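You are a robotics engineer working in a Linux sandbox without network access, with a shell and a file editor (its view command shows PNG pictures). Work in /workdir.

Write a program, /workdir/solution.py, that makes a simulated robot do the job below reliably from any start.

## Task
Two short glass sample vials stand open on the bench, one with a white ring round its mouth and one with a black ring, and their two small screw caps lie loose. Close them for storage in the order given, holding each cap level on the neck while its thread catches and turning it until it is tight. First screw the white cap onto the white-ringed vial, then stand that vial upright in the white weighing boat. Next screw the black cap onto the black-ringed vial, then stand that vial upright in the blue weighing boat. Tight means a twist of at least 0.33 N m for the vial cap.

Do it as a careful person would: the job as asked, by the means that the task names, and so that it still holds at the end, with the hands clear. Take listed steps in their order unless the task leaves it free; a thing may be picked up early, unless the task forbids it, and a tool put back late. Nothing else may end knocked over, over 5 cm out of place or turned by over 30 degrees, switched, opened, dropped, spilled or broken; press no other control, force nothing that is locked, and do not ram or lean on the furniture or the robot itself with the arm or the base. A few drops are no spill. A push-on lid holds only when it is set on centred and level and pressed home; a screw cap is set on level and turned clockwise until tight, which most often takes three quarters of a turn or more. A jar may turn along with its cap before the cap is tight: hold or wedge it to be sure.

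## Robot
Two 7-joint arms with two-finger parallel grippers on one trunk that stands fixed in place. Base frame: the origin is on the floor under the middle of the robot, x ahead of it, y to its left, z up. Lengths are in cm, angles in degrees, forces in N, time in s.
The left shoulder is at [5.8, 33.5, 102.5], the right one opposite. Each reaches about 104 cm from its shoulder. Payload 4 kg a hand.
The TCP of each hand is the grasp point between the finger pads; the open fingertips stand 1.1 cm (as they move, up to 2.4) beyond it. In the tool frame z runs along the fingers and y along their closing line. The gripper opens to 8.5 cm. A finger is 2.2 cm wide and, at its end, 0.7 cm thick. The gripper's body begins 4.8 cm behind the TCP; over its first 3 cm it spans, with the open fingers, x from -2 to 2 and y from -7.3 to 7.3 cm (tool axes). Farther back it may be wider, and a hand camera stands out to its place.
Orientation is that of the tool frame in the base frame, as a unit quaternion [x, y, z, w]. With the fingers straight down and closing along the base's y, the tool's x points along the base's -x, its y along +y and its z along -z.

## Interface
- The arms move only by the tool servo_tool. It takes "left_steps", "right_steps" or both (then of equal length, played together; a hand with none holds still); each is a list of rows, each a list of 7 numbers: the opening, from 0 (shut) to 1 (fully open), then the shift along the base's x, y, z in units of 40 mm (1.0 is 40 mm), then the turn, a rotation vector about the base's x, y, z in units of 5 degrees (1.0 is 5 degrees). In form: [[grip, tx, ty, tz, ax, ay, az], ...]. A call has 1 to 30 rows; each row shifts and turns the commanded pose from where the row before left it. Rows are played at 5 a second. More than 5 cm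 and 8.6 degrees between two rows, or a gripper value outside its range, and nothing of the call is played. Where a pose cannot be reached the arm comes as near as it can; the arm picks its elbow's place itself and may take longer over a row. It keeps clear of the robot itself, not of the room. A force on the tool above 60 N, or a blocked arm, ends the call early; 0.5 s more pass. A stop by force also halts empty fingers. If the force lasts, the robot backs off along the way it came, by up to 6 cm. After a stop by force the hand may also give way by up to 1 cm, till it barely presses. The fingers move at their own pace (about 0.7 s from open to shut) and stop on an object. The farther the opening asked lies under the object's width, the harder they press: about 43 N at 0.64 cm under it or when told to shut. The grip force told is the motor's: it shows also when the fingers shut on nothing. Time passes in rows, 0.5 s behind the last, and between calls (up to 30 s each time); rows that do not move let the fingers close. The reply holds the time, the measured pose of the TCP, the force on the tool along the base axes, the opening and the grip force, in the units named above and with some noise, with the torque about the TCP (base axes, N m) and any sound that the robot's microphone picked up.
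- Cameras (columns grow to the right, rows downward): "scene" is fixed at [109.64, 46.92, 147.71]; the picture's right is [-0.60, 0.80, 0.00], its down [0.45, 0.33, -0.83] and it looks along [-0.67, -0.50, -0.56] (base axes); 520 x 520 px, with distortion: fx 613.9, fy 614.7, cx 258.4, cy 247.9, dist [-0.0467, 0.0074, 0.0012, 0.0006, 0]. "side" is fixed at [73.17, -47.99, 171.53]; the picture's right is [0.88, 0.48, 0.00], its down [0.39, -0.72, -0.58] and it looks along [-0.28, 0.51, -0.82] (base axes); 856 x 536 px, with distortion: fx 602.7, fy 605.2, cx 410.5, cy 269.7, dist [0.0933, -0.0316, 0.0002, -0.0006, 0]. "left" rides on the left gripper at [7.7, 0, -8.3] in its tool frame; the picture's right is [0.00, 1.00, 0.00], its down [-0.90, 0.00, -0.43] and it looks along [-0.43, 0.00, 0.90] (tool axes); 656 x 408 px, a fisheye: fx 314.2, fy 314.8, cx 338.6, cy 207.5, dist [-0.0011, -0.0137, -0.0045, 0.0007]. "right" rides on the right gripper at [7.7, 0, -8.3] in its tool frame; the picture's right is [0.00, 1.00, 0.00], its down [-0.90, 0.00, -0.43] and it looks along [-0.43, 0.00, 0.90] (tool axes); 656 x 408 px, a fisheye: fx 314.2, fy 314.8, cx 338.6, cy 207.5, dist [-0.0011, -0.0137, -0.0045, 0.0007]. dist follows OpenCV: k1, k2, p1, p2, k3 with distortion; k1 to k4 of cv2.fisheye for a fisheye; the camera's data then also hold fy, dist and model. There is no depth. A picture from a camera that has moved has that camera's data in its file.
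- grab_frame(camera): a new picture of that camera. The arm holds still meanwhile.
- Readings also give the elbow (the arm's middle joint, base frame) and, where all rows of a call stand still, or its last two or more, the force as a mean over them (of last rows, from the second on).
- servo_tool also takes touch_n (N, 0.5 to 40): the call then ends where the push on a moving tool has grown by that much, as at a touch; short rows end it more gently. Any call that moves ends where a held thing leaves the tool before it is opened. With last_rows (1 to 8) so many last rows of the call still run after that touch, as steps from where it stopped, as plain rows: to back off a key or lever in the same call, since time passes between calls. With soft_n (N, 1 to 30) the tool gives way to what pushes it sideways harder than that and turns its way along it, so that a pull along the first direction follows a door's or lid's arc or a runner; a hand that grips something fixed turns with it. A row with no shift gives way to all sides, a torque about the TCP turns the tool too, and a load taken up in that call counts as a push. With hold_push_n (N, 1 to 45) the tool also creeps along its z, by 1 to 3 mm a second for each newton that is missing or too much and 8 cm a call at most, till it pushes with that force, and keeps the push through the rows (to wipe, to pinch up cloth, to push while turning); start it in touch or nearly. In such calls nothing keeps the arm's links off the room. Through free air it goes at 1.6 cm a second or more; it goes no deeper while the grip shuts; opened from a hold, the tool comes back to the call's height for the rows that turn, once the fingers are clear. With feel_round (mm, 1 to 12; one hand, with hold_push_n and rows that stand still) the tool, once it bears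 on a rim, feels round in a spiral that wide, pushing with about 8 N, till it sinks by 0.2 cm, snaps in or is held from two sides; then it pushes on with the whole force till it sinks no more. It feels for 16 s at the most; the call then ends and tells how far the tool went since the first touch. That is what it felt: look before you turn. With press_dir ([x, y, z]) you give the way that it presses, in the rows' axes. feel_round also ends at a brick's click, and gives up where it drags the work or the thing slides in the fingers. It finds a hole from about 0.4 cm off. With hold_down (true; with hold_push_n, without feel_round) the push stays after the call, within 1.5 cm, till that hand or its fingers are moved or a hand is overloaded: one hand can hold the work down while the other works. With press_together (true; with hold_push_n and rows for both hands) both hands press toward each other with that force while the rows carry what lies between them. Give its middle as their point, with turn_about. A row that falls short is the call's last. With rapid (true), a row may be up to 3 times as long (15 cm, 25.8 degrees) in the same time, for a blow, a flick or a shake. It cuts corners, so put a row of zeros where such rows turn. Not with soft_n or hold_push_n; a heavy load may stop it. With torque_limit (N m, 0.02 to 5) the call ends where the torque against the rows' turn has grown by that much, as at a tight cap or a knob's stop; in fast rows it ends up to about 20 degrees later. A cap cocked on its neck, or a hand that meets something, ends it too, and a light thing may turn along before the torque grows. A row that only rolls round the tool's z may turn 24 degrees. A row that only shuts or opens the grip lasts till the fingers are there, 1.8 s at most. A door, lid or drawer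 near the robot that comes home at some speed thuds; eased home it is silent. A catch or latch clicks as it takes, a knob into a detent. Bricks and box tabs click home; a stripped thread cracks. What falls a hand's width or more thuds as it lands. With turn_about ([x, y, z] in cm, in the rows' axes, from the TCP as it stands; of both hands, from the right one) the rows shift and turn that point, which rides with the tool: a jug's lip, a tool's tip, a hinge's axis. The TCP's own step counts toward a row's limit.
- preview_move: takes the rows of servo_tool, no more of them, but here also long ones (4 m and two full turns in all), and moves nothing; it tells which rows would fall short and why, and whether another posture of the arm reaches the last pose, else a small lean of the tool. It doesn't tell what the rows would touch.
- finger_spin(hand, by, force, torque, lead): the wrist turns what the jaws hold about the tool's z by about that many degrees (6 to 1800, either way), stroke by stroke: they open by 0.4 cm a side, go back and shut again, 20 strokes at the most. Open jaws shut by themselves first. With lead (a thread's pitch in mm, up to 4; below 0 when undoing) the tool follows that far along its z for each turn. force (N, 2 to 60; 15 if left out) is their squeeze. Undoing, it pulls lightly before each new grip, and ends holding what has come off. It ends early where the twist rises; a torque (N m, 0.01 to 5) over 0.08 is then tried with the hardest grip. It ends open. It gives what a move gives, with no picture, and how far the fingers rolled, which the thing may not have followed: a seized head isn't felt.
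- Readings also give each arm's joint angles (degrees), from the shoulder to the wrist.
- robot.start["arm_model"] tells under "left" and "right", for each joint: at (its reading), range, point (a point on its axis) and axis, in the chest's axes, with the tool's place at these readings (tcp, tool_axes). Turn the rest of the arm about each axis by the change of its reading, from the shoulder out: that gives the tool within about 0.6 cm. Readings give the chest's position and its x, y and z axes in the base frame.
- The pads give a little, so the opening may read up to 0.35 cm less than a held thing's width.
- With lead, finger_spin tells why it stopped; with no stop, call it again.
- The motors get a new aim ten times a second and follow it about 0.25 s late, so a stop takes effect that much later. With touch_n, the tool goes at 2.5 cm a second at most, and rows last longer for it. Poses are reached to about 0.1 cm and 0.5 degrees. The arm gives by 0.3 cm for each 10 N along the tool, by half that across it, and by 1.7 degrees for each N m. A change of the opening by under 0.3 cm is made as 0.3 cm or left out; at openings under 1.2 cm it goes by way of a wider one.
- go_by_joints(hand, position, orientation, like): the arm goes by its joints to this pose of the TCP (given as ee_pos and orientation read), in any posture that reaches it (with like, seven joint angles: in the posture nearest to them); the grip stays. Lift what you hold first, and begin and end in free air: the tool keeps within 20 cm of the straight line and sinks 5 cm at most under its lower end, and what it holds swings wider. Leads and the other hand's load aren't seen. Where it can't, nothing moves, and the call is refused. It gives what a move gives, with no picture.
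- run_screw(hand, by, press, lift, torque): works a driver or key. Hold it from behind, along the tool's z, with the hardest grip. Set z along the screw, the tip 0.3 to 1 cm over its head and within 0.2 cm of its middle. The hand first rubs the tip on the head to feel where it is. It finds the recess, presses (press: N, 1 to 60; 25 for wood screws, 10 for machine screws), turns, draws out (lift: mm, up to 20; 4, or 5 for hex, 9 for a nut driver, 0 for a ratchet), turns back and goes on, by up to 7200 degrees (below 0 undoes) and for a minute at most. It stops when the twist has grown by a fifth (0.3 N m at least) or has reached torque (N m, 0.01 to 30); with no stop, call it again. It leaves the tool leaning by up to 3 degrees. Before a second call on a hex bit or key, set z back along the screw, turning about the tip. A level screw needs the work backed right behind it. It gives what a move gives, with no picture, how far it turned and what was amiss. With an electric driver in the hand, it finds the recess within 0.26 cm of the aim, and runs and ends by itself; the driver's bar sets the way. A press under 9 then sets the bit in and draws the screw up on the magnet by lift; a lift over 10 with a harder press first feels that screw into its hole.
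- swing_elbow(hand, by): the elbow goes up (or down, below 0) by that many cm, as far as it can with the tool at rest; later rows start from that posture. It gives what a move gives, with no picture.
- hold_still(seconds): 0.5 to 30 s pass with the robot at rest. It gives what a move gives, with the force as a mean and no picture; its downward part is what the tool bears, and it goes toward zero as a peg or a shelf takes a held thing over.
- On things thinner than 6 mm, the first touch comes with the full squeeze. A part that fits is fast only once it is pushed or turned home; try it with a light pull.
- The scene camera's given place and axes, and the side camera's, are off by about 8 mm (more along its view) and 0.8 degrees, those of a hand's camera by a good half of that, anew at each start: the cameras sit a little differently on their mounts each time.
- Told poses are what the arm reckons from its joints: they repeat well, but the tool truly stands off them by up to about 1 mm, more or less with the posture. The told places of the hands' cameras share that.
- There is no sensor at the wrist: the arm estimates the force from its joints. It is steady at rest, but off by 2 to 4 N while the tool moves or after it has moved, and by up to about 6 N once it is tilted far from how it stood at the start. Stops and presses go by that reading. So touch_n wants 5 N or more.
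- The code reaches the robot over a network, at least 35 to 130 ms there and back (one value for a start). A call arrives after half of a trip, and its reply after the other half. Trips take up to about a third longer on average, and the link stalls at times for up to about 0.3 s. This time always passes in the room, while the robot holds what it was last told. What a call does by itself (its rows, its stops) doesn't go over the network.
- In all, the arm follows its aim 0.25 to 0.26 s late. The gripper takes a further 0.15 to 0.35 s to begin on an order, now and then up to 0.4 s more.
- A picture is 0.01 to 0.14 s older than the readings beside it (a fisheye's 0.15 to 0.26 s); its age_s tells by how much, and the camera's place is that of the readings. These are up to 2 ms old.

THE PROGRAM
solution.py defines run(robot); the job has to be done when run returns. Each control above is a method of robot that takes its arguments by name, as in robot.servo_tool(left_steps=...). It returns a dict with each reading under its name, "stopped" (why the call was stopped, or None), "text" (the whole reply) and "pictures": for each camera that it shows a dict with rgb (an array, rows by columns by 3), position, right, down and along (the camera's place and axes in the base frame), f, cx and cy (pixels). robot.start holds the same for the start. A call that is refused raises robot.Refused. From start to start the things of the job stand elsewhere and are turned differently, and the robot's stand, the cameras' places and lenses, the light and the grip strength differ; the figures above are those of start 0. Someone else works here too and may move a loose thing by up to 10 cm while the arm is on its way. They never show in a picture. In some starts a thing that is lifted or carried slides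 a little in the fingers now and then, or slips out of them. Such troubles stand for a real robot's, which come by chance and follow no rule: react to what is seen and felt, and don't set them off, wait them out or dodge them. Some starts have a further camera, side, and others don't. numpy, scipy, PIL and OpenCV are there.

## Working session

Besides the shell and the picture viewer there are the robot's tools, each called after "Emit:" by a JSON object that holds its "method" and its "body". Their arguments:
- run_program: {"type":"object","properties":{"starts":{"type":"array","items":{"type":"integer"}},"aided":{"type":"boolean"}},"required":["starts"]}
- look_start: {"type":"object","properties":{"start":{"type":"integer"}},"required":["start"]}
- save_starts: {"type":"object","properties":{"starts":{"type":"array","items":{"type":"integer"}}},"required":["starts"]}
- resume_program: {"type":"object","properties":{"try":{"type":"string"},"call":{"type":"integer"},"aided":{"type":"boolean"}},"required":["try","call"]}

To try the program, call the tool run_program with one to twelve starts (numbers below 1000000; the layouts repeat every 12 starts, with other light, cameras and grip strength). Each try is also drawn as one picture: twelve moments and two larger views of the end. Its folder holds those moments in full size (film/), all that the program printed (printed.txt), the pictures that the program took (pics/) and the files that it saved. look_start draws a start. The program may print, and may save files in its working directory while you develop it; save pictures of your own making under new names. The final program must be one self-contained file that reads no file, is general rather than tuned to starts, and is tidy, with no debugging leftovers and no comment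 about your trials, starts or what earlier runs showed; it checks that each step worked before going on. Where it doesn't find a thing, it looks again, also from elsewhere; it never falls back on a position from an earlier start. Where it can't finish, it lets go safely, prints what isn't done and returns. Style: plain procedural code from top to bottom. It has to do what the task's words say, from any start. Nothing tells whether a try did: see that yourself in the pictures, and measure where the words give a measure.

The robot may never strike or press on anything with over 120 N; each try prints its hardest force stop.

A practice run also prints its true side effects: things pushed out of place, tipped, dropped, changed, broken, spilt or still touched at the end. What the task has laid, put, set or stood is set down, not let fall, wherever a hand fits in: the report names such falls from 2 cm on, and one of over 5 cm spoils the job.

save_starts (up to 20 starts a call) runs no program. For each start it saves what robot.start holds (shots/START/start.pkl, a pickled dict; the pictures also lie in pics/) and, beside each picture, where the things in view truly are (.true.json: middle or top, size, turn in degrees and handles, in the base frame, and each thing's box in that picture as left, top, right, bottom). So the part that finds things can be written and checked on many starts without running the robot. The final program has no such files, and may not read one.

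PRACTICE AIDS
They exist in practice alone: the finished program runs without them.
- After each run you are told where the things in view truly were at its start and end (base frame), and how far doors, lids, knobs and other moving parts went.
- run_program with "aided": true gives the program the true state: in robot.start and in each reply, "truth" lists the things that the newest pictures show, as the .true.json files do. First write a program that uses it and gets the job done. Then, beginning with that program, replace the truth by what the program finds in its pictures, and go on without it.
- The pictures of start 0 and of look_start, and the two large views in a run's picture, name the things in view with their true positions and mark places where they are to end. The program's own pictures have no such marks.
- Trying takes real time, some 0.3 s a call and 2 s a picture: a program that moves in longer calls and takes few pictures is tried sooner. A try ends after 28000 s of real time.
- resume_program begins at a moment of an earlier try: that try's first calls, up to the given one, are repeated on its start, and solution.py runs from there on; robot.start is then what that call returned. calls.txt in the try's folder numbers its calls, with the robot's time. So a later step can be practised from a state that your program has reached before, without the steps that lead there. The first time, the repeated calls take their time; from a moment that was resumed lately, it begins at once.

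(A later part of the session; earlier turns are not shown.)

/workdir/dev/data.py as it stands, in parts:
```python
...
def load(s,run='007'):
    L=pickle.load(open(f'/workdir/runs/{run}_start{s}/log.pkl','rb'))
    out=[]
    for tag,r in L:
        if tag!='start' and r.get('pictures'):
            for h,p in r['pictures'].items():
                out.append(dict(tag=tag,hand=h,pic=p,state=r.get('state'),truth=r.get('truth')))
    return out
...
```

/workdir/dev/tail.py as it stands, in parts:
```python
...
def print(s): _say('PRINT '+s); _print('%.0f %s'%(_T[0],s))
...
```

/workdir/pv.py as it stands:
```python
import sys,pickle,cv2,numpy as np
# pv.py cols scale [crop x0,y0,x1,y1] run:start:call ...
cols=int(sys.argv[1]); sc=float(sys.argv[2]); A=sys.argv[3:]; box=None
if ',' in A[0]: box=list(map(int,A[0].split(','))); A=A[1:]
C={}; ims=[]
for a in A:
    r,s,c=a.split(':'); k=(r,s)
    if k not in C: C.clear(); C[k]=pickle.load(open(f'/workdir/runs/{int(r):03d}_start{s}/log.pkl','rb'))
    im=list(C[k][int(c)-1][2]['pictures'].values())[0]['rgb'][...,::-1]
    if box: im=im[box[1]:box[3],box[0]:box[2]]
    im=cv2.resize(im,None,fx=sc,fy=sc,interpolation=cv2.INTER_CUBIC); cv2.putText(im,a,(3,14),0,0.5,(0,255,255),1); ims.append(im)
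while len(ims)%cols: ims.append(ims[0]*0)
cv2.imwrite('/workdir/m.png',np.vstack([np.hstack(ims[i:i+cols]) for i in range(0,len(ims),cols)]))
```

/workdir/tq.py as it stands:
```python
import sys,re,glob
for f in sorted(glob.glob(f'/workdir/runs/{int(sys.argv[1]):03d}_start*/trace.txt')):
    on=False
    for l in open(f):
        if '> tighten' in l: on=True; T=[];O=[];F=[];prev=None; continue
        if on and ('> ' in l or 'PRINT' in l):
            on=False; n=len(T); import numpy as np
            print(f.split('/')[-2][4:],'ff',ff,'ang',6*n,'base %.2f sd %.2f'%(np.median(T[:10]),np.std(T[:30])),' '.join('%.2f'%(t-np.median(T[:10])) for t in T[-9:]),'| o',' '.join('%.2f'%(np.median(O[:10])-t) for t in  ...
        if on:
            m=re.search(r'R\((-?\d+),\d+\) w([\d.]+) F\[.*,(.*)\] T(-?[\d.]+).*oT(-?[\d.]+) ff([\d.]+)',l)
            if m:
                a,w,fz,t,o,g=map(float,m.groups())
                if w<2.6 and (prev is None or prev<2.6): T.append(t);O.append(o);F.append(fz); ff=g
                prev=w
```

```bash
cd /workdir && cat src/60_job.py; cat dev/tail.py; cat build.sh
```

```text
# ---------------------------------------------------------------- handling

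def grasp(job, hand, name, azimuth, tilt):
    """Come at a standing thing, looking twice on the way, and shut the fingers on it."""
    rotation = lean(azimuth, tilt)
    along = rotation.apply(UP)
    job.opening[hand] = opening_for(name)
    for back in (8.0, 4.0):
        stop = grip_position(job, name, job.places[name], rotation) - back * along
        if back == 8.0:
            travel(job, hand, raised(job, hand, stop, rotation), azimuth, tilt)
        move(job, hand, [(stop, rotation)])
        look(job, hand, name)
    goal = grip_position(job, name, job.places[name], rotation)
    move(job, hand, [(goal - 3 * along, rotation)], rest=0)
    if touch(job, hand, goal + 0.9 * UP if 'cap' in name else goal, step=0.5):
        raise Setback(f'the fingers met something on their way to the {name}')
    if 'cap' in name:
        if not touch(job, hand, goal - 1.0 * UP):
            raise Setback('the bench was not felt beside the cap')
        job.bench += pose(job, hand)[0][2] + 0.3 - goal[2]
        move(job, hand, [(grip_position(job, name, job.places[name], rotation), rotation)])
        move(job, hand, [(grip_position(job, name, look(job, hand, name), rotation), rotation)])
    width = set_fingers(job, hand, 0.0)
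    if not -0.4 < width - 2 * bulk(name)[0] < 0.25:
        set_fingers(job, hand, opening_for(name))
        raise Setback(f'the fingers did not get the {name}')


def pick_up(job, hand, name, azimuth, tilt):
    grasp(job, hand, name, azimuth, tilt)
    job.held[hand] = name


def set_down(job, hand, place, rotation):
    """Lower the held thing onto a place until it is felt to stand, and let go."""
    name = job.held[hand]
    goal = grip_position(job, name, place, rotation)
    move(job, hand, [(np.array([*goal[:2], job.aim[hand][0][2]]), rotation)])
    touch(job, hand, goal + 0.8 * UP, step=0.5) or touch(job, hand, goal - 1.0 * UP)
    job.places[name] = place
    let_go(job, hand)


def carry(job, name, goal, boat=None):
    """Take a thing to a goal, or part of the way if no hand reaches both places with one tilt."""
    _, way = best_carry(job, name, goal)
    if way is None:
        for goal in free_spots(job, name, (job.places[name] + goal) / 2)[:40]:
            _, way = best_carry(job, name, goal)
            boat = None
            if way:
                break
        else:
            raise Setback(f'no hand can get at the {name}')
    hand, tilt, first, last = way
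    rotation = lean(last, tilt)
    pick_up(job, hand, name, first, tilt)
    move(job, hand, route(job, hand, name, grip_position(job, name, goal, rotation), rotation))
    set_down(job, hand, look(job, hand, boat) if boat else goal, rotation)


def seat_cap(job, hand, colour, rotation):
    """Set the held cap level onto the neck and let it settle there. Returns the position that grips it."""
    cap, vial = colour + ' cap', colour + ' vial'
    height = grip_position(job, cap, job.places[vial], rotation)[2] + SEATED_HEIGHT
    for _ in range(2):
        move(job, hand, [(np.array([*job.places[vial], height + HOVER]), rotation)])
        place = look(job, hand, vial)
        move(job, hand, [(np.array([*place, height + 1.3]), rotation)])
        touch(job, hand, np.array([*place, height - 0.8]))
        if pose(job, hand)[0][2] > height + 0.25:
            play(job, {hand: []}, rest=5, hold_push_n=8, feel_round=4)
        position = pose(job, hand)[0]
        seated = abs(position[2] - height) < 0.3
        if seated:
            let_go(job, hand)
        play(job, {hand: [(job.aim[hand][0] + 1.5 * UP, rotation)]}, step=0.8, rest=2)
        job.aim[hand] = pose(job, hand)         # a felt push leaves the commanded pose unknown
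        if seated:
            return position
    raise Setback(f'the {cap} does not sit on the neck')


def tighten(job, hand, start, rotation):
    """Turn the seated cap clockwise in small steps, stroke by stroke. Tells whether it ran down and got tight."""
    torques = []
    for turned in range(0, 540, STROKE):
        position = start - THREAD_PITCH * min(turned, 270) / 360 * UP
        let_go(job, hand)
        move(job, hand, [(position, rotation)])
        set_fingers(job, hand, 0.0)
        for swung in range(TURN_STEP, STROKE + 1, TURN_STEP):
            pressed = position - (0.05 + THREAD_PITCH * swung / 360) * UP
            move(job, hand, [(pressed, Rotation.from_euler('z', -swung, degrees=True) * rotation)], rest=2)
            torques.append(job.reading[hand + '_ft_torque'][2])
            twists = np.array(torques) - np.median(torques[:2 * STROKE // TURN_STEP])
            if twists[-1] > 0.7 or np.sum(twists > 0.4) > 5 or np.sum(twists > 0.33) > 15:
                return turned + swung > 150
    return False


def take_cap_off(job, hand, cap):
    """Unscrew a cap that did not go on properly and hold it over the neck."""
    job.reading = job.robot.finger_spin(hand=hand, by=-540, lead=-10 * THREAD_PITCH, force=40, torque=1.0)
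    position, rotation = job.aim[hand] = pose(job, hand)
    set_fingers(job, hand, 0.0)
    job.held[hand] = cap
    move(job, hand, [(position + 3 * UP, rotation)], step=0.5)


def close_vial(job, colour):
    """Do the next step toward closing a vial: bring it or its cap within reach, or screw the cap on."""
    vial, cap = colour + ' vial', colour + ' cap'
    capper, place, azimuth = plan_capping(job, colour)
    if np.any(place != job.places[vial]):
        return carry(job, vial, place)
    _, cap_azimuth = best_azimuth(job, capper, cap, job.places[cap], 0)
    if cap_azimuth is None:
        for spot in free_spots(job, cap, job.places[cap]):
            if best_azimuth(job, capper, cap, spot, 0, spare=1.0)[0] < 1:
                return carry(job, cap, spot)
        raise Setback(f'there is no place to pick the {cap} up from')
    holder, rotation = OTHER[capper], lean(azimuth + STROKE / 2, 0)
    pick_up(job, capper, cap, cap_azimuth, 0)
    foot = grip_position(job, cap, place, rotation)
    move(job, capper, route(job, capper, cap, foot, rotation) + [(foot + (SEATED_HEIGHT + HOVER) * UP, rotation)])
    look(job, capper, vial)
    grasp(job, holder, vial, azimuth, HOLDING_TILT)
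    if not tighten(job, capper, seat_cap(job, capper, colour, rotation), rotation):
        take_cap_off(job, capper, cap)
        raise Setback(f'the {cap} did not run down the thread')
    job.closed.add(colour)
    job.places[colour + ' closed'] = job.places.pop(vial)
    del job.places[cap]


def clear_hands(job):
    """Let go of what stands, set down what is still carried, and take the hands out of the way."""
    for hand in sorted(SIDES, key=lambda hand: (bool(job.held[hand]), job.aim[hand][1].apply(UP)[2])):
        name = job.held[hand]
        if name:
            position, rotation = job.aim[hand]
            spots = free_spots(job, name, position[:2])
            spot = next((spot for spot in spots
                         if wrist_bend(hand, grip_position(job, name, spot, rotation) + 6 * UP, rotation) > 10), spots[0])
            move(job, hand, route(job, hand, name, grip_position(job, name, spot, rotation), rotation))
            set_down(job, hand, spot, rotation)
        let_go(job, hand)
        withdraw(job, hand)


def is_stored(job, colour, boat, missing):
    """Whether the closed vial was seen standing upright in its boat."""
    vial = colour + ' closed'
    return (colour in job.closed and vial not in missing and boat in job.places
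            and np.linalg.norm(job.places[vial] - job.places[boat]) < 1.5)


def next_step(job, colour, boat, missing):
    """Do the next thing that this vial needs."""
    for name in (vial_name(job, colour), boat if colour in job.closed else colour + ' cap'):
        if name in missing:
            raise Setback(f'the {name} cannot be found')
    if colour in job.closed:
        carry(job, colour + ' closed', job.places[boat], boat)
    else:
        close_vial(job, colour)


def run(robot):
    job = SimpleNamespace(robot=robot, reading=robot.start, opening=dict.fromkeys(SIDES, FULL_OPENING),
                          held=dict.fromkeys(SIDES), pad_pictures={hand: [] for hand in SIDES}, mount={},
                          bench=USUAL_BENCH_HEIGHT, edge=None, places={}, closed=set(), setbacks=0)
    job.aim = {hand: pose(job, hand) for hand in SIDES}
    left = ORDER
    for step in range(MOST_STEPS + 3):
        try:
            clear_hands(job)
            if step >= MOST_STEPS or job.setbacks >= MOST_SETBACKS:
                break
            missing = survey(job)
            left = [(colour, boat) for colour, boat in ORDER if not is_stored(job, colour, boat, missing)]
            if not left:
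                print('Both vials are closed tight and stand in their boats.')
                break
            next_step(job, *left[0], missing)
            job.setbacks = 0
        except Setback as setback:
            print(f'Setback: {setback}.')
            job.setbacks += 1
    for colour, boat in left:
        closing = '' if colour in job.closed else 'is not closed and '
        print(f'Not done: the {colour}-ringed vial {closing}does not stand in the {boat}.')


# ---- development logging
import pickle as _pk, time as _tm, traceback as _tb
_LOG=[]; _TXT=[]; _T=[0.0]
def _f(x):
    if isinstance(x,Rotation):
        M=x.as_matrix(); return 'R(%.0f,%.0f)'%(np.degrees(np.arctan2(M[1,0],M[0,0])),np.degrees(np.arccos(np.clip(-M[2,2],-1,1))))
    if isinstance(x,np.ndarray): return str(np.round(x,2).tolist()) if x.size<10 else 'arr'
    if isinstance(x,(float,np.floating)): return '%.3f'%x
    if isinstance(x,SimpleNamespace): return '.'
    if isinstance(x,(list,tuple)): return '('+','.join(map(_f,x))+')' if len(x)<5 else '[%d]'%len(x)
    if isinstance(x,dict): return '{'+','.join(f'{k}:{_f(v)}' for k,v in x.items())+'}' if len(x)<8 else '{}'
    return str(x)
def _say(s): _TXT.append('%6.1f %s'%(_T[0],s))
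def _wrap(name,before=False):
    fn=globals()[name]
    def w(*a,**k):
        if before: _say('> '+name+_f(tuple(a[1:])) if len(a)<6 else '> '+name)
        t=_tm.process_time(); r=fn(*a,**k)
        if not before: _say('  %s(%s) = %s [%.1fs]'%(name,','.join(_f(x) for x in a[1:4]),_f(r),_tm.process_time()-t))
        return r
    globals()[name]=w
for _n in 'locate bench_height front_edge plan_capping best_carry'.split(): _wrap(_n)
for _n in 'survey grasp set_down carry seat_cap tighten clear_hands look withdraw take_cap_off'.split(): _wrap(_n,True)
class _Rob:
    def __init__(s,r): s.r=r; s.start=r.start; s.Refused=r.Refused; s.n=0; s.last=r.start
    def __getattr__(s,name):
        def call(**k):
            try: r=getattr(s.r,name)(**k)
            except s.Refused as e:
                _say('   REFUSED %s %s'%(name,e)); raise
            s.n+=1
            _LOG.append((name,k,dict(r),{q:v for q,v in s.last.items() if q.startswith(('left_','right_'))}))
            if 'time' in r: _T[0]=r['time']
            if name=='grab_frame':
                _say('   #%d pic %s '%(s.n,k['camera'])+' '.join('%s%s%s'%(t['name'].split()[-1],t['centre'],'/%d'%t['tilt'] if t['tilt'] else '') for t in r.get('truth',[]) if t['name'] in('vial','vial cap','weighing boat') and t['centre'][2]<94.5).replace(', ',','))
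            elif 'left_ee_pos' in r:
                s.last=r
                hs=[h for h in SIDES if h+'_steps' in k or k.get('hand')==h]
                ex=[l[:230] for l in r['text'].split('\n') if l.strip() and not l.startswith(('left_','right_','chest','time','left joints','right joints'))]
                _say('   #%d %s%s '%(s.n,name[:5],{q:v for q,v in k.items() if not q.endswith('steps') and q not in('hand','position','orientation','like')} or '')+' | '.join('%s %s %s w%s F%s T%s%s'%(h[0],r[h+'_ee_pos'],_f(Rotation.from_quat(r[h+'_orientation'])),r[h+'_width'],r[h+'_ft_force'],r[h+'_ft_torque'][2],' J%s'%np.round(r[h+'_joint angles']).astype(int).tolist()) for h in hs).replace(', ',',')+(' oT%s ff%s'%(r[OTHER[hs[0]]+'_ft_torque'][2],r[hs[0]+'_finger_force']) if len(hs)==1 else '')+(' !! '+' / '.join(ex) if ex else ''))
            return r
        return call
_run=run; _print=print
def print(s): _say('PRINT '+s); _print('%.0f %s'%(_T[0],s))
def run(robot):
    try: _run(_Rob(robot))
    except Exception: _say(_tb.format_exc()); _print(_tb.format_exc()[-500:])
    finally:
        open('trace.txt','w').write('\n'.join(_TXT)+'\n'); _pk.dump(_LOG,open('log.pkl','wb'))
#!/bin/bash
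cd /workdir
if [ "$1" = final ]; then cat src/*.py > solution.py; else cat src/*.py dev/tail.py > solution.py; fi
python3 -m py_compile solution.py && wc -l solution.py
```

View /workdir/m.png

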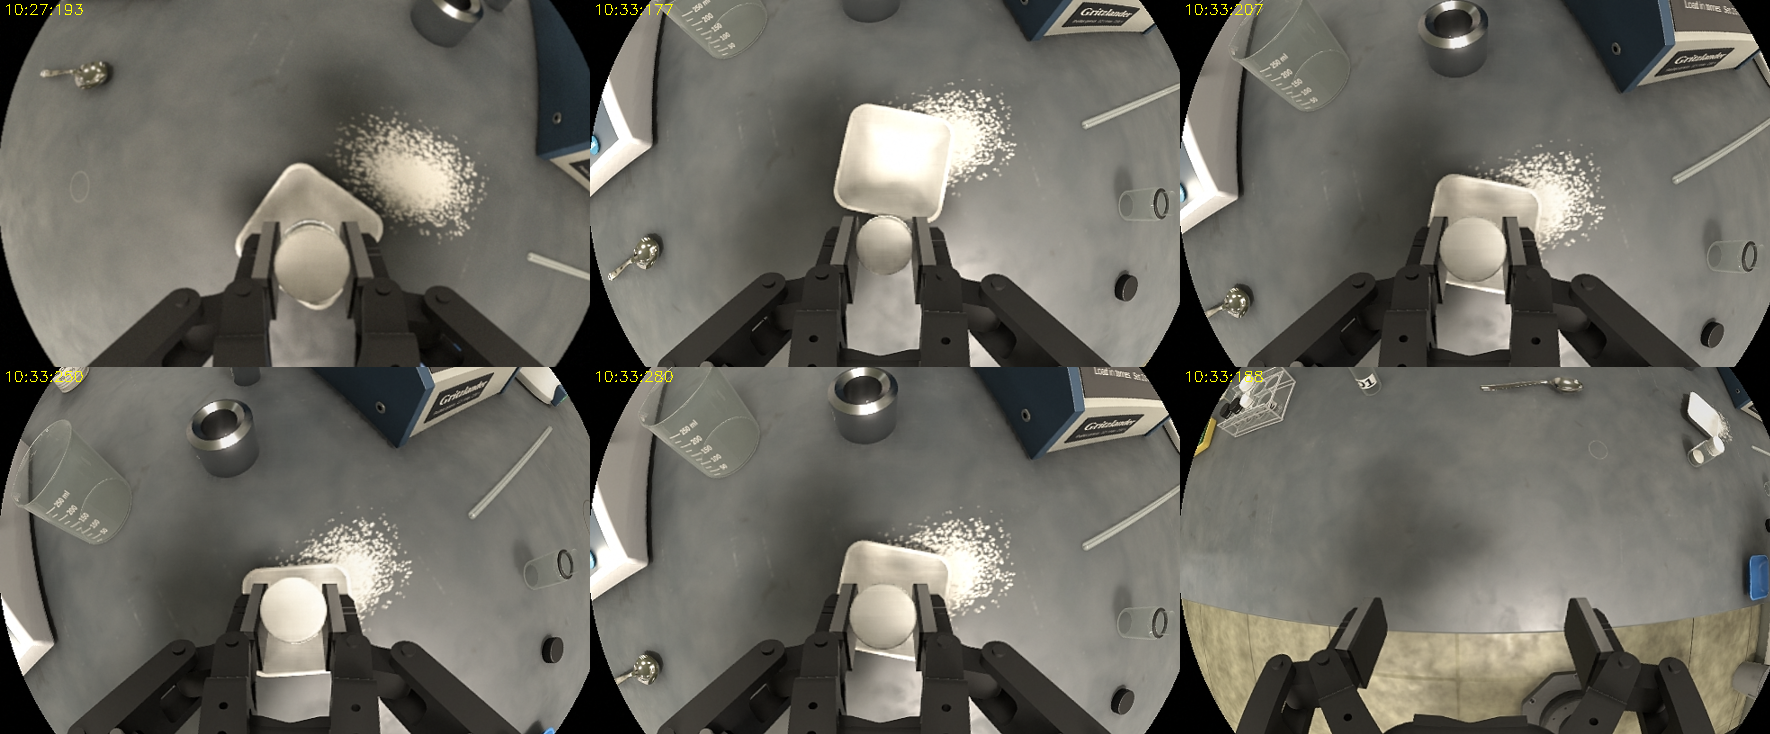

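```bash
cd /workdir && cat dev/hist.py | head -50; python3 dev/hist.py 10 | cut -c1-330 | head -40; python3 tq.py 10 | cut -c1-200 | head -30
```

```text
# first time each thing is seen off its layout place; in-hand offsets
import sys,pickle,glob,re,numpy as np
sys.path.insert(0,'/workdir/dev')
from data import LAY,NAMES
from scipy.spatial.transform import Rotation as R
for d in sorted(glob.glob(f'/workdir/runs/{int(sys.argv[1]):03d}_start*'),key=lambda x:int(x.split('start')[1])):
    s=int(d.split('start')[1]); L=pickle.load(open(d+'/log.pkl','rb'))
    t=0; seen=[]; out=[]
    for i,(n,k,r,last) in enumerate(L):
        t=r.get('time',t)
        if n!='grab_frame': continue
        for o in r.get('truth',[]):
            if o['name']=='weighing boat':
                c=np.array(o['centre'][:2])
                if not any(np.linalg.norm(c-q)<0.25 for q in seen):
                    seen.append(c)
                    if min(np.linalg.norm(c-np.array(q)) for q in LAY[s%12])>0.25: out.append(f'boat@{c.tolist()} #{i+1} t{t:.0f}')
            if o['name'] in('vial','vial cap'):
                for h in('left','right'):
                    if last[h+'_width']<3:
                        p=R.from_quat(last[h+'_orientation']).inv().apply(np.array(o['centre'])-last[h+'_ee_pos'])
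                        if np.linalg.norm(p)<3.0 and (('cap' in o['name'])==(last[h+'_width']<2.45)): out.append(f"{o['name'][-3:]}{np.round(p,1).tolist()}/{o['tilt']}".replace(' ',''))
    print(s,' '.join(out))
24 cap[0.1,-0.0,2.0]/0 cap[0.1,-0.0,2.0]/0 cap[0.1,-0.0,2.0]/0 ial[0.7,-0.0,0.9]/0 cap[0.1,0.0,1.9]/0 ial[-0.3,-0.0,1.8]/0 cap[0.0,0.1,2.0]/0 cap[0.0,0.1,2.0]/0 cap[0.0,0.1,2.0]/0 ial[0.8,0.0,0.9]/0 cap[0.1,0.0,1.9]/0 ial[0.0,-0.0,1.9]/0
25 cap[0.1,-0.0,1.9]/1 cap[0.1,-0.0,2.0]/1 cap[0.1,-0.0,1.9]/1 ial[0.7,0.3,0.9]/0 cap[0.1,0.0,2.0]/0 ial[-0.4,-0.1,1.8]/0 cap[0.2,-0.0,2.0]/0 cap[0.2,-0.0,2.0]/0 cap[0.2,-0.0,2.0]/0 ial[0.8,0.3,0.9]/0 cap[0.2,-0.0,2.0]/0 ial[-0.1,-0.1,1.9]/0
26 cap[0.1,0.0,1.8]/0 cap[0.0,0.0,1.8]/0 cap[0.0,0.0,1.8]/0 ial[0.7,0.0,0.8]/0 cap[0.1,0.1,1.9]/0 ial[-0.2,-0.0,1.8]/0 boat@[81.5, -19.7] #246 t419 cap[0.1,0.0,1.9]/0 cap[0.1,0.0,1.9]/0 cap[0.1,0.0,2.0]/0 ial[0.8,-0.1,1.1]/0 cap[0.1,-0.0,2.0]/0 ial[0.0,0.0,2.0]/1
27 cap[0.1,-0.1,1.9]/0 cap[0.1,-0.1,1.9]/0 cap[0.1,-0.1,1.9]/0 ial[0.8,0.1,0.9]/0 cap[0.1,-0.1,2.0]/0 ial[-0.3,0.1,1.8]/0 boat@[82.6, -4.0] #204 t344
28 cap[0.1,0.1,1.9]/0 cap[0.0,0.0,1.9]/0 cap[0.1,0.1,1.9]/0 ial[0.6,-0.0,0.9]/0 cap[0.0,0.0,1.9]/0 ial[-0.3,-0.0,1.9]/0 cap[0.1,0.0,1.9]/0 cap[0.1,0.0,2.0]/0 cap[0.1,0.0,2.0]/0 ial[0.7,0.0,0.6]/0 cap[0.1,0.0,1.9]/0 ial[0.7,0.0,0.6]/0 cap[0.1,-0.1,1.9]/0 ial[0.0,0.0,1.9]/0
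29 ial[0.7,-0.0,1.0]/1 boat@[57.3, 9.3] #68 t132 boat@[57.1, 8.8] #154 t262 ial[0.1,-0.0,1.9]/0 cap[0.1,-0.0,1.8]/0 cap[0.1,0.1,1.8]/0 cap[0.1,0.1,1.8]/0 ial[0.7,-0.0,0.9]/0 cap[0.1,-0.0,1.8]/0 ial[0.1,-0.0,1.8]/0
30 cap[0.2,0.0,1.9]/0 cap[0.2,0.0,1.9]/0 cap[0.2,0.0,1.9]/0 ial[0.6,0.1,0.6]/0 cap[0.2,0.0,1.9]/0 ial[-0.1,-0.0,1.8]/0 cap[-0.0,-0.0,2.0]/0 cap[-0.0,-0.0,1.9]/0 cap[-0.0,-0.0,1.9]/0 ial[0.7,-0.0,1.1]/0 cap[-0.0,-0.0,1.9]/0 ial[-0.0,0.0,1.9]/0
31 cap[0.1,-0.0,1.9]/0 cap[0.1,0.0,2.0]/0 cap[0.0,0.0,2.0]/0 ial[0.7,0.1,0.8]/0 cap[0.1,-0.0,2.0]/0 ial[-0.3,-0.0,1.9]/0 cap[0.2,0.1,2.0]/0 cap[0.2,0.1,2.0]/0 cap[0.2,0.1,2.0]/0 ial[0.7,-0.0,0.9]/0 cap[0.2,0.1,1.9]/0 ial[-0.0,0.1,2.0]/0
32 cap[0.1,0.0,1.9]/1 cap[0.1,0.0,2.0]/1 cap[0.1,0.0,2.0]/1 ial[0.8,-0.0,0.8]/0 cap[0.1,-0.0,2.0]/1 ial[0.1,-0.0,1.8]/0 cap[0.1,-0.1,1.7]/0 cap[0.1,0.0,1.7]/0 cap[0.1,0.0,1.7]/0 ial[0.7,0.0,0.9]/1 cap[0.1,-0.0,1.8]/0 ial[0.0,-0.0,1.9]/1
33 cap[0.1,0.0,1.9]/0 cap[0.1,-0.0,2.0]/0 cap[0.1,-0.0,2.0]/0 ial[0.8,0.0,0.8]/0 cap[0.1,0.0,1.9]/0 boat@[89.2, 3.8] #177 t298 ial[-0.3,-0.0,1.8]/0 ial[-0.3,-0.0,1.8]/0 ial[-0.3,0.0,1.7]/0 ial[0.7,-0.0,1.0]/0 ial[0.2,0.0,1.9]/0
34 cap[0.1,0.0,1.4]/0 cap[0.1,0.0,1.3]/0 cap[0.1,0.0,1.3]/0 ial[0.7,-0.0,0.9]/0 cap[0.1,-0.1,1.3]/0 ial[0.0,-0.0,1.7]/0 cap[0.0,0.1,1.9]/0 cap[0.0,0.1,2.0]/0 cap[0.0,0.1,2.0]/0 ial[0.7,-0.0,1.0]/0 cap[0.0,0.1,2.0]/0 ial[-0.1,0.0,1.8]/0
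35 cap[0.1,0.0,1.9]/0 cap[0.1,0.0,1.9]/0 cap[0.1,0.0,1.9]/0 ial[0.7,-0.1,0.8]/0 cap[0.1,0.0,1.9]/0 ial[-0.7,-0.0,1.6]/0 cap[0.0,-0.1,2.0]/0 cap[0.1,-0.1,2.0]/0 cap[0.1,-0.1,2.0]/0 ial[0.7,-0.0,0.8]/0 cap[0.1,-0.0,2.0]/0 ial[-0.1,-0.0,2.0]/0
start24 ff 37.7 ang 300 base 0.11 sd 0.07 0.18 0.14 0.32 0.41 0.46 0.44 0.47 0.47 0.48 | o 0.54 0.62 0.66 0.65 0.55 0.49 | Fz 0 4
start24 ff 38.1 ang 318 base 0.03 sd 0.04 0.26 0.40 0.46 0.66 0.52 0.36 0.43 0.30 0.42 | o 0.47 0.41 0.30 0.25 0.19 0.28 | Fz -3 4
start25 ff 31.1 ang 312 base -0.04 sd 0.05 0.44 0.58 0.31 0.55 0.36 0.35 0.53 0.45 0.48 | o 0.85 0.79 0.61 0.78 0.52 0.59 | Fz 2 5
start25 ff 30.2 ang 312 base -0.08 sd 0.09 0.17 0.19 0.42 0.29 0.45 0.46 0.49 0.67 0.69 | o 0.29 0.29 0.40 0.43 0.66 0.59 | Fz 2 4
start26 ff 43.7 ang 288 base 0.20 sd 0.03 -0.08 0.10 0.29 0.42 0.50 0.50 0.64 0.48 0.66 | o 0.39 0.52 0.60 0.67 0.54 0.62 | Fz 2 6
start26 ff 43.6 ang 282 base -0.14 sd 0.08 -0.01 -0.05 0.03 0.22 0.24 0.24 0.27 0.57 0.73 | o -0.08 -0.02 0.07 0.08 0.40 0.53 | Fz -1 5
start27 ff 29.5 ang 282 base -0.04 sd 0.11 0.09 0.07 0.16 0.26 0.32 0.48 0.69 0.48 0.79 | o 0.20 0.32 0.45 0.50 0.55 0.62 | Fz 2 6
start28 ff 34.2 ang 288 base 0.06 sd 0.10 0.01 0.15 0.23 0.53 0.71 0.52 0.48 0.67 0.59 | o 0.43 0.57 0.59 0.58 0.65 0.66 | Fz 2 5
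start28 ff 33.8 ang 324 base 0.03 sd 0.06 0.26 0.45 0.48 0.29 0.44 0.33 0.57 0.57 0.49 | o 0.39 0.51 0.33 0.41 0.51 0.45 | Fz -2 5
start29 ff 38.9 ang 330 base -0.01 sd 0.08 0.40 0.46 0.50 0.45 0.40 0.50 0.40 0.49 0.67 | o 0.29 0.52 0.41 0.35 0.38 0.49 | Fz 0 5
start29 ff 39.1 ang 324 base -0.06 sd 0.06 0.35 0.47 0.43 0.43 0.30 0.36 0.48 0.64 0.51 | o 0.58 0.47 0.53 0.64 0.70 0.64 | Fz -2 4
start30 ff 38.1 ang 324 base -0.04 sd 0.11 0.44 0.41 0.32 0.44 0.44 0.33 0.20 0.52 0.51 | o 0.82 0.72 0.44 0.37 0.53 0.65 | Fz -1 4
start30 ff 38.5 ang 324 base 0.02 sd 0.08 0.53 0.72 0.44 0.20 0.47 0.39 0.57 0.65 0.50 | o 0.38 0.42 0.42 0.46 0.55 0.51 | Fz 2 7
start31 ff 33.9 ang 300 base 0.08 sd 0.06 0.32 0.40 0.43 0.56 0.60 0.60 0.39 0.38 0.44 | o 0.45 0.51 0.49 0.40 0.39 0.48 | Fz -2 3
start31 ff 34.1 ang 306 base 0.03 sd 0.07 0.17 0.24 0.21 0.50 0.48 0.54 0.60 0.54 0.53 | o 0.21 0.38 0.50 0.47 0.38 0.40 | Fz 1 7
start32 ff 31.3 ang 294 base 0.06 sd 0.07 -0.04 0.20 0.30 0.48 0.58 0.56 0.55 0.59 0.61 | o 0.30 0.34 0.33 0.40 0.41 0.52 | Fz -1 3
start32 ff 30.5 ang 348 base 0.18 sd 0.06 0.41 0.48 0.40 0.30 0.49 0.33 0.34 0.28 0.54 | o 0.68 0.82 0.72 0.73 0.64 0.84 | Fz -1 4
start33 ff 35.9 ang 300 base -0.01 sd 0.05 0.14 0.29 0.56 0.41 0.39 0.42 0.47 0.56 0.58 | o 0.38 0.64 0.71 0.72 0.77 0.78 | Fz -0 4
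start33 ff 35.8 ang 312 base 0.11 sd 0.07 0.30 0.10 0.45 0.54 0.21 0.45 0.62 0.59 0.57 | o 0.42 0.27 0.49 0.51 0.60 0.58 | Fz 2 7
start34 ff 41.9 ang 294 base 0.20 sd 0.06 -0.02 0.17 0.27 0.40 0.45 0.53 0.54 0.60 0.77 | o 0.74 0.73 0.79 0.84 0.86 0.94 | Fz 0 4
start34 ff 41.7 ang 276 base 0.08 sd 0.07 -0.13 0.08 -0.07 0.04 0.09 0.19 0.29 0.15 0.93 | o -0.11 -0.05 0.03 0.13 0.13 0.68 | Fz -1 5
start35 ff 42.3 ang 270 base -0.11 sd 0.07 0.22 0.11 0.21 0.11 -0.01 0.16 0.34 0.47 0.75 | o 0.15 0.14 0.26 0.42 0.54 0.61 | Fz -3 4
start35 ff 42.3 ang 282 base 0.26 sd 0.08 0.11 0.03 -0.05 0.01 0.02 0.26 0.16 0.44 0.79 | o 0.17 0.21 0.24 0.30 0.45 0.67 | Fz 2 5
```

```bash
cd /workdir && python3 tr.py 10 34 30 85 s | cut -c1-190 | head -50; grep -n "pic" runs/010_start34/trace.txt | sed -n 7,14p | cut -c1-250
```

```text
 33.1 locate(white boat,(72,0),(26,48)) = ([70.08, 7.86],0.250)
 33.1 locate(blue boat,(72,0),(26,48)) = ([72.9, -2.1],0.315)
 33.1 bench_height({white boat:[70.08, 7.86],blue boat:[72.9, -2.1]},88.000) = 85.824
 33.1 locate(white boat,(72,0),(26,48)) = ([70.62, 7.8],0.540)
 33.1 locate(blue boat,(72,0),(26,48)) = ([73.74, -1.86],0.574)
 33.1 bench_height({white boat:[70.62, 7.8],blue boat:[73.74, -1.86]},85.824) = 85.922
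 33.1 front_edge(85.922) = 53.200
 33.1 locate(white boat) = ([70.62, 7.74],0.553)
 33.1 locate(blue boat) = ([73.74, -1.86],0.566)
 33.1 locate(white vial) = ([55.65, 28.11],0.420)
 33.1 locate(black vial) = ([65.97, -23.67],0.463)
 33.1 locate(white cap) = ([67.05, 18.12],0.656)
 33.1 locate(black cap) = ([67.11, -17.85],0.531)
 33.1 bench_height({white boat:[70.62, 7.74],blue boat:[73.74, -1.86],white vial:[55.65, 28.11],black vial:[65.97, -23.67],white cap:[67.05, 18.12],black cap:[67.11, -17.85]},85.922) = 85.94
 33.1 locate(white boat) = ([70.62, 7.74],0.555)
 33.1 locate(blue boat) = ([73.74, -1.86],0.563)
 33.1 locate(white vial) = ([55.68, 28.11],0.422)
 33.1 locate(black vial) = ([65.97, -23.67],0.460)
 33.1 locate(white cap) = ([67.05, 18.12],0.656)
 33.1 locate(black cap) = ([67.08, -17.85],0.530)
 33.1 plan_capping(white) = (left,[55.68, 28.11],50.890)
 33.1 > grasp(left,white cap,-13.698,0)
 49.6 #18 pic left boat[70.6,7.6,87.0] boat[73.5,-1.8,87.0] cap[67.0,-18.0,86.6] cap[67.0,18.0,86.6] vial[55.7,28.0,89.0] vial[65.9,-23.8,89.0]
 49.6 locate(white cap,[67.05, 18.12],11.000) = ([66.96, 18.06],0.631)
 50.9 locate(white cap,[66.96, 18.06],11.000) = ([66.93, 18.06],0.635)
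 56.7 #23 servo{'touch_n': 6} l [66.9,18.08,88.28] R(-14,0) w3.84 F[-0.1,-1.6,2.8] T0.14 oT-0.29 !! stopped in row 12 (left hand): touch
 57.6 locate(white cap,[66.93, 18.06],11.000) = ([66.87, 18.06],0.600)
 65.3 locate(white vial,[55.68, 28.11],11.000) = ([55.65, 27.9],0.466)
 65.3 > grasp(right,white vial,50.890,70)
 72.9 locate(white vial,[55.65, 27.9],11.000) = ([55.74, 28.11],0.568)
 74.2 locate(white vial,[55.74, 28.11],11.000) = ([55.74, 28.02],0.596)
 78.7 > seat_cap(left,white,R(81,0))
 79.7 locate(white vial,[55.74, 28.02],11.000) = ([55.71, 27.96],0.600)
 83.9 #41 servo{'touch_n': 6} l [55.73,27.99,94.02] R(81,0) w2.39 F[-0.5,-1.2,1.1] T0.18 oT-0.28 !! stopped in row 12 (left hand): touch
85:  49.6    #18 pic left vial[55.7,28.0,89.0] boat[70.6,7.6,87.0] vial[65.9,-23.8,89.0] boat[73.5,-1.8,87.0] cap[67.0,18.0,86.6] cap[67.0,-18.0,86.6]
89:  50.9    #20 pic left vial[55.7,28.0,89.0] boat[70.6,7.6,87.0] vial[65.9,-23.8,89.0] boat[73.5,-1.8,87.0] cap[67.0,18.0,86.6] cap[67.0,-18.0,86.6]
96:  57.6    #25 pic left vial[55.7,28.0,89.0] boat[70.6,7.6,87.0] vial[65.9,-23.8,89.0] boat[73.5,-1.8,87.0] cap[67.0,18.0,86.6] cap[67.0,-18.0,86.6]
102:  65.3    #29 pic left vial[55.7,28.0,89.0] boat[70.6,7.6,87.0] vial[65.9,-23.8,89.0] boat[73.5,-1.8,87.0] cap[67.0,-18.0,86.6]
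108:  72.9    #32 pic right vial[55.7,28.0,89.0] boat[70.6,7.6,87.0] vial[65.9,-23.8,89.0] boat[73.5,-1.8,87.0] cap[67.0,-18.0,86.6]
112:  74.2    #34 pic right vial[55.7,28.0,89.0] boat[70.6,7.6,87.0] vial[65.9,-23.8,89.0] boat[73.5,-1.8,87.0] cap[67.0,-18.0,86.6]
120:  79.7    #39 pic left vial[55.7,28.0,89.0] boat[70.6,7.6,87.0] vial[65.9,-23.8,89.0] boat[73.5,-1.8,87.0]
203: 193.8    #116 pic left vial[55.7,27.9,89.0] boat[70.6,7.6,87.0] vial[65.9,-23.8,89.0] boat[73.5,-1.8,87.0] cap[55.7,27.9,91.7] cap[67.0,-18.0,86.6] cap[85.0,70.8,92.0] vial[85.0,70.8,89.3]
```

```bash
cd /workdir && awk '$1>=56 && $1<=100' runs/010_start34/trace.txt | grep -v " pic " | sed 's/ J\[[^]]*\]//' | cut -c1-170; python3 pv.py 4 0.8 190,130,490,400 10:34:25 10:34:29 10:34:39 10:33:29 2>&1 | tail -1
```

```text
  56.7    #23 servo{'touch_n': 6} l [66.9,18.08,88.28] R(-14,0) w3.84 F[-0.1,-1.6,2.8] T0.14 oT-0.29 ff0.1 !! stopped in row 12 (left hand): the force on the tool changed
  57.6    #24 servo l [66.89,18.08,88.54] R(-14,0) w3.84 F[-0.9,-1.6,1.0] T0.01 oT-0.29 ff0.1
  57.6 > look(left,white cap)
  57.6   locate(white cap,[66.93, 18.06],11.000) = ([66.87, 18.06],0.600) [0.0s]
  58.8    #26 servo l [66.89,18.08,88.54] R(-14,0) w3.84 F[-0.9,-1.5,0.8] T0.02 oT-0.3 ff0.0
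  60.6    #27 servo l [66.89,18.08,88.53] R(-14,0) w2.39 F[-0.9,-1.5,0.9] T0.01 oT-0.29 ff41.4
  65.3    #28 servo l [55.66,28.15,98.46] R(81,0) w2.39 F[-0.6,-1.3,0.4] T0.02 oT0.06 ff41.5
  65.3 > look(left,white vial)
  65.3   locate(white vial,[55.68, 28.11],11.000) = ([55.65, 27.9],0.466) [0.0s]
  65.3 > grasp(right,white vial,50.890,70)
  71.1    #30 go_by r [50.18,21.22,102.88] R(51,70) w8.53 F[0.6,1.8,-0.2] T0.08 oT0.17 ff0.1
  72.9    #31 servo r [50.2,21.24,91.38] R(51,70) w4.84 F[0.9,2.5,0.8] T-0.11 oT0.18 ff0.2
  72.9 > look(right,white vial)
  72.9   locate(white vial,[55.65, 27.9],11.000) = ([55.74, 28.11],0.568) [0.0s]
  74.2    #33 servo r [52.65,24.38,89.98] R(51,70) w4.84 F[0.3,2.4,0.9] T-0.08 oT0.21 ff0.1
  74.2 > look(right,white vial)
  74.2   locate(white vial,[55.74, 28.11],11.000) = ([55.74, 28.02],0.596) [0.0s]
  75.0    #35 servo r [53.3,24.98,89.67] R(51,70) w4.8 F[0.8,0.8,0.4] T0.14 oT0.2 ff0.1
  77.0    #36 servo{'touch_n': 6} r [55.02,27.19,88.6] R(51,70) w4.84 F[-0.3,2.3,-0.1] T-0.12 oT0.2 ff0.1
  78.7    #37 servo r [55.05,27.15,88.6] R(51,70) w2.67 F[-0.8,3.0,0.6] T-0.27 oT0.2 ff41.8
  78.7 > seat_cap(left,white,R(81,0))
  79.7    #38 servo l [55.73,27.97,98.44] R(81,0) w2.39 F[-0.1,0.3,0.4] T0.15 oT-0.28 ff41.6
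  79.7 > look(left,white vial)
  79.7   locate(white vial,[55.74, 28.02],11.000) = ([55.71, 27.96],0.600) [0.0s]
  80.9    #40 servo l [55.69,27.91,95.29] R(81,0) w2.39 F[-0.4,-0.8,0.4] T0.08 oT-0.29 ff41.8
  83.9    #41 servo{'touch_n': 6} l [55.73,27.99,94.02] R(81,0) w2.39 F[-0.5,-1.2,1.1] T0.18 oT-0.28 ff41.5 !! stopped in row 12 (left hand): the force on the tool change
  85.5    #42 servo l [55.73,27.99,94.01] R(81,0) w3.49 F[-0.3,-1.4,0.2] T0.19 oT-0.29 ff0.0
  86.8    #43 servo l [55.73,27.99,95.52] R(81,0) w3.49 F[-0.8,-0.4,-0.3] T-0.11 oT-0.27 ff0.1
  86.8 > tighten(left,[55.73, 27.99, 94.02],R(81,0))
  87.9    #44 servo l [55.76,27.98,93.98] R(81,0) w3.49 F[0.5,-0.5,0.5] T0.14 oT-0.27 ff0.1
  89.5    #45 servo l [55.72,27.98,94.0] R(81,0) w2.39 F[-0.1,-0.6,1.3] T0.14 oT0.0 ff42.0
  90.6    #46 servo l [55.72,27.98,94.0] R(75,0) w2.39 F[-0.5,-1.0,0.9] T0.1 oT-0.01 ff41.5
  91.8    #47 servo l [55.72,27.98,93.99] R(69,0) w2.39 F[-0.6,-0.4,1.1] T0.13 oT0.07 ff41.5
  92.9    #48 servo l [55.72,27.98,93.98] R(63,0) w2.39 F[0.4,-0.9,1.2] T0.23 oT0.06 ff41.9
  94.1    #49 servo l [55.72,27.97,93.97] R(57,0) w2.39 F[-1.3,0.2,0.8] T0.2 oT0.05 ff41.8
  95.3    #50 servo l [55.72,27.97,93.96] R(51,0) w2.39 F[-0.8,-0.1,4.1] T0.19 oT0.07 ff41.5
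  96.4    #51 servo l [55.71,27.98,93.95] R(45,0) w2.39 F[-0.6,-1.3,2.7] T0.29 oT0.07 ff41.7
  97.6    #52 servo l [55.68,27.97,93.93] R(39,0) w2.39 F[-1.4,-0.2,3.6] T0.23 oT0.06 ff42.3
  98.8    #53 servo l [55.69,27.99,93.92] R(33,0) w2.39 F[-0.3,0.1,2.5] T0.2 oT0.04 ff41.5
  99.9    #54 servo l [55.68,27.98,93.91] R(27,0) w2.39 F[-0.5,0.4,2.4] T0.18 oT0.05 ff41.8
IndexError: list index out of range
```

```bash
cd /workdir && python3 - <<'E'
import pickle
for s in (34,33):
    L=pickle.load(open(f'runs/010_start{s}/log.pkl','rb'))
    for i,(n,k,r,last) in enumerate(L[:50]):
        if i>22:
            c=[(t['centre'],t['tilt'],t.get('size')) for t in r.get('truth',[]) if t['name']=='vial cap' and t['centre'][1]>0 and t['centre'][1]<50]
            if c and n=='grab_frame' or i in(27,39,40,41,42): print(s,i+1,n,r.get('left_ee_pos'),r.get('right_ee_pos'),c, r['pictures'][k['camera']].get('age_s') if n=='grab_frame' else '')
E
python3 pv.py 4 1.2 190,130,490,400 10:34:25 10:34:29 10:34:39 10:33:39 2>&1 | tail -1; grep -n " pic " runs/010_start33/trace.txt | sed -n 9,13p | cut -c1-40
```

```text
34 25 grab_frame None None [([67.0, 18.0, 86.6], 0, [2.4, 2.4, 1.2])] 0.205
34 28 servo_tool [55.66, 28.15, 98.46] [49.96, -41.98, 111.98] [([55.7, 28.3, 97.1], 0, [2.4, 2.4, 1.2])] 
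34 29 grab_frame None None [([55.7, 28.2, 97.1], 0, [2.4, 2.4, 1.2])] 0.217
34 32 grab_frame None None [([55.7, 28.2, 97.1], 0, [2.4, 2.4, 1.2])] 0.177
34 34 grab_frame None None [([55.7, 28.2, 97.1], 0, [2.4, 2.4, 1.2])] 0.179
34 39 grab_frame None None [([55.7, 28.1, 97.1], 0, [2.4, 2.4, 1.2])] 0.203
34 40 servo_tool [55.69, 27.91, 95.29] [55.05, 27.15, 88.6] [([55.7, 28.0, 93.9], 0, [2.4, 2.4, 1.2])] 
34 41 servo_tool [55.73, 27.99, 94.02] [55.05, 27.15, 88.6] [([55.8, 28.1, 92.6], 0, [2.4, 2.4, 1.2])] 
34 42 servo_tool [55.73, 27.99, 94.01] [55.05, 27.15, 88.6] [([55.7, 28.0, 92.0], 0, [2.4, 2.4, 1.2])] 
34 43 servo_tool [55.73, 27.99, 95.52] [55.05, 27.15, 88.6] [([55.7, 28.0, 92.0], 0, [2.4, 2.4, 1.2])] 
33 25 grab_frame None None [([72.0, 23.0, 86.6], 0, [2.4, 2.4, 1.2])] 0.192
33 26 grab_frame None None [([72.0, 23.0, 86.6], 0, [2.4, 2.4, 1.2])] 0.186
33 28 go_by_joints [50.03, 42.03, 110.06] [49.96, -41.98, 110.11] [([72.0, 23.0, 86.6], 0, [2.4, 2.4, 1.2])] 
33 31 grab_frame None None [([72.0, 23.0, 86.6], 0, [2.4, 2.4, 1.2])] 0.218
33 33 grab_frame None None [([72.0, 23.0, 86.6], 0, [2.4, 2.4, 1.2])] 0.219
33 40 servo_tool [66.78, 12.06, 91.01] [50.0, -41.97, 110.09] [([72.0, 23.0, 86.6], 0, [2.4, 2.4, 1.2])] 
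33 41 servo_tool [66.79, 12.06, 91.01] [50.0, -41.97, 110.09] [([72.0, 23.0, 86.6], 0, [2.4, 2.4, 1.2])] 
33 42 servo_tool [65.03, 12.72, 103.11] [50.0, -41.97, 110.09] [([72.0, 23.0, 86.6], 0, [2.4, 2.4, 1.2])] 
33 43 go_by_joints [49.99, 41.98, 110.1] [50.0, -41.96, 110.08] [([72.0, 23.0, 86.6], 0, [2.4, 2.4, 1.2])] 
33 47 grab_frame None None [([72.0, 23.0, 86.6], 0, [2.4, 2.4, 1.2])] 0.207
33 48 grab_frame None None [([72.0, 23.0, 86.6], 0, [2.4, 2.4, 1.2])] 0.192
33 50 grab_frame None None [([72.0, 23.0, 86.6], 0, [2.4, 2.4, 1.2])] 0.198
IndexError: list index out of range
81:  54.2    #22 pic left vial[74.1,2.1,
82:  54.2    #23 pic right vial[74.1,2.1
84:  56.3    #25 pic left vial[74.1,2.1,
85:  56.3    #26 pic right vial[74.1,2.1
103:  76.4    #31 pic left vial[74.1,2.1
```

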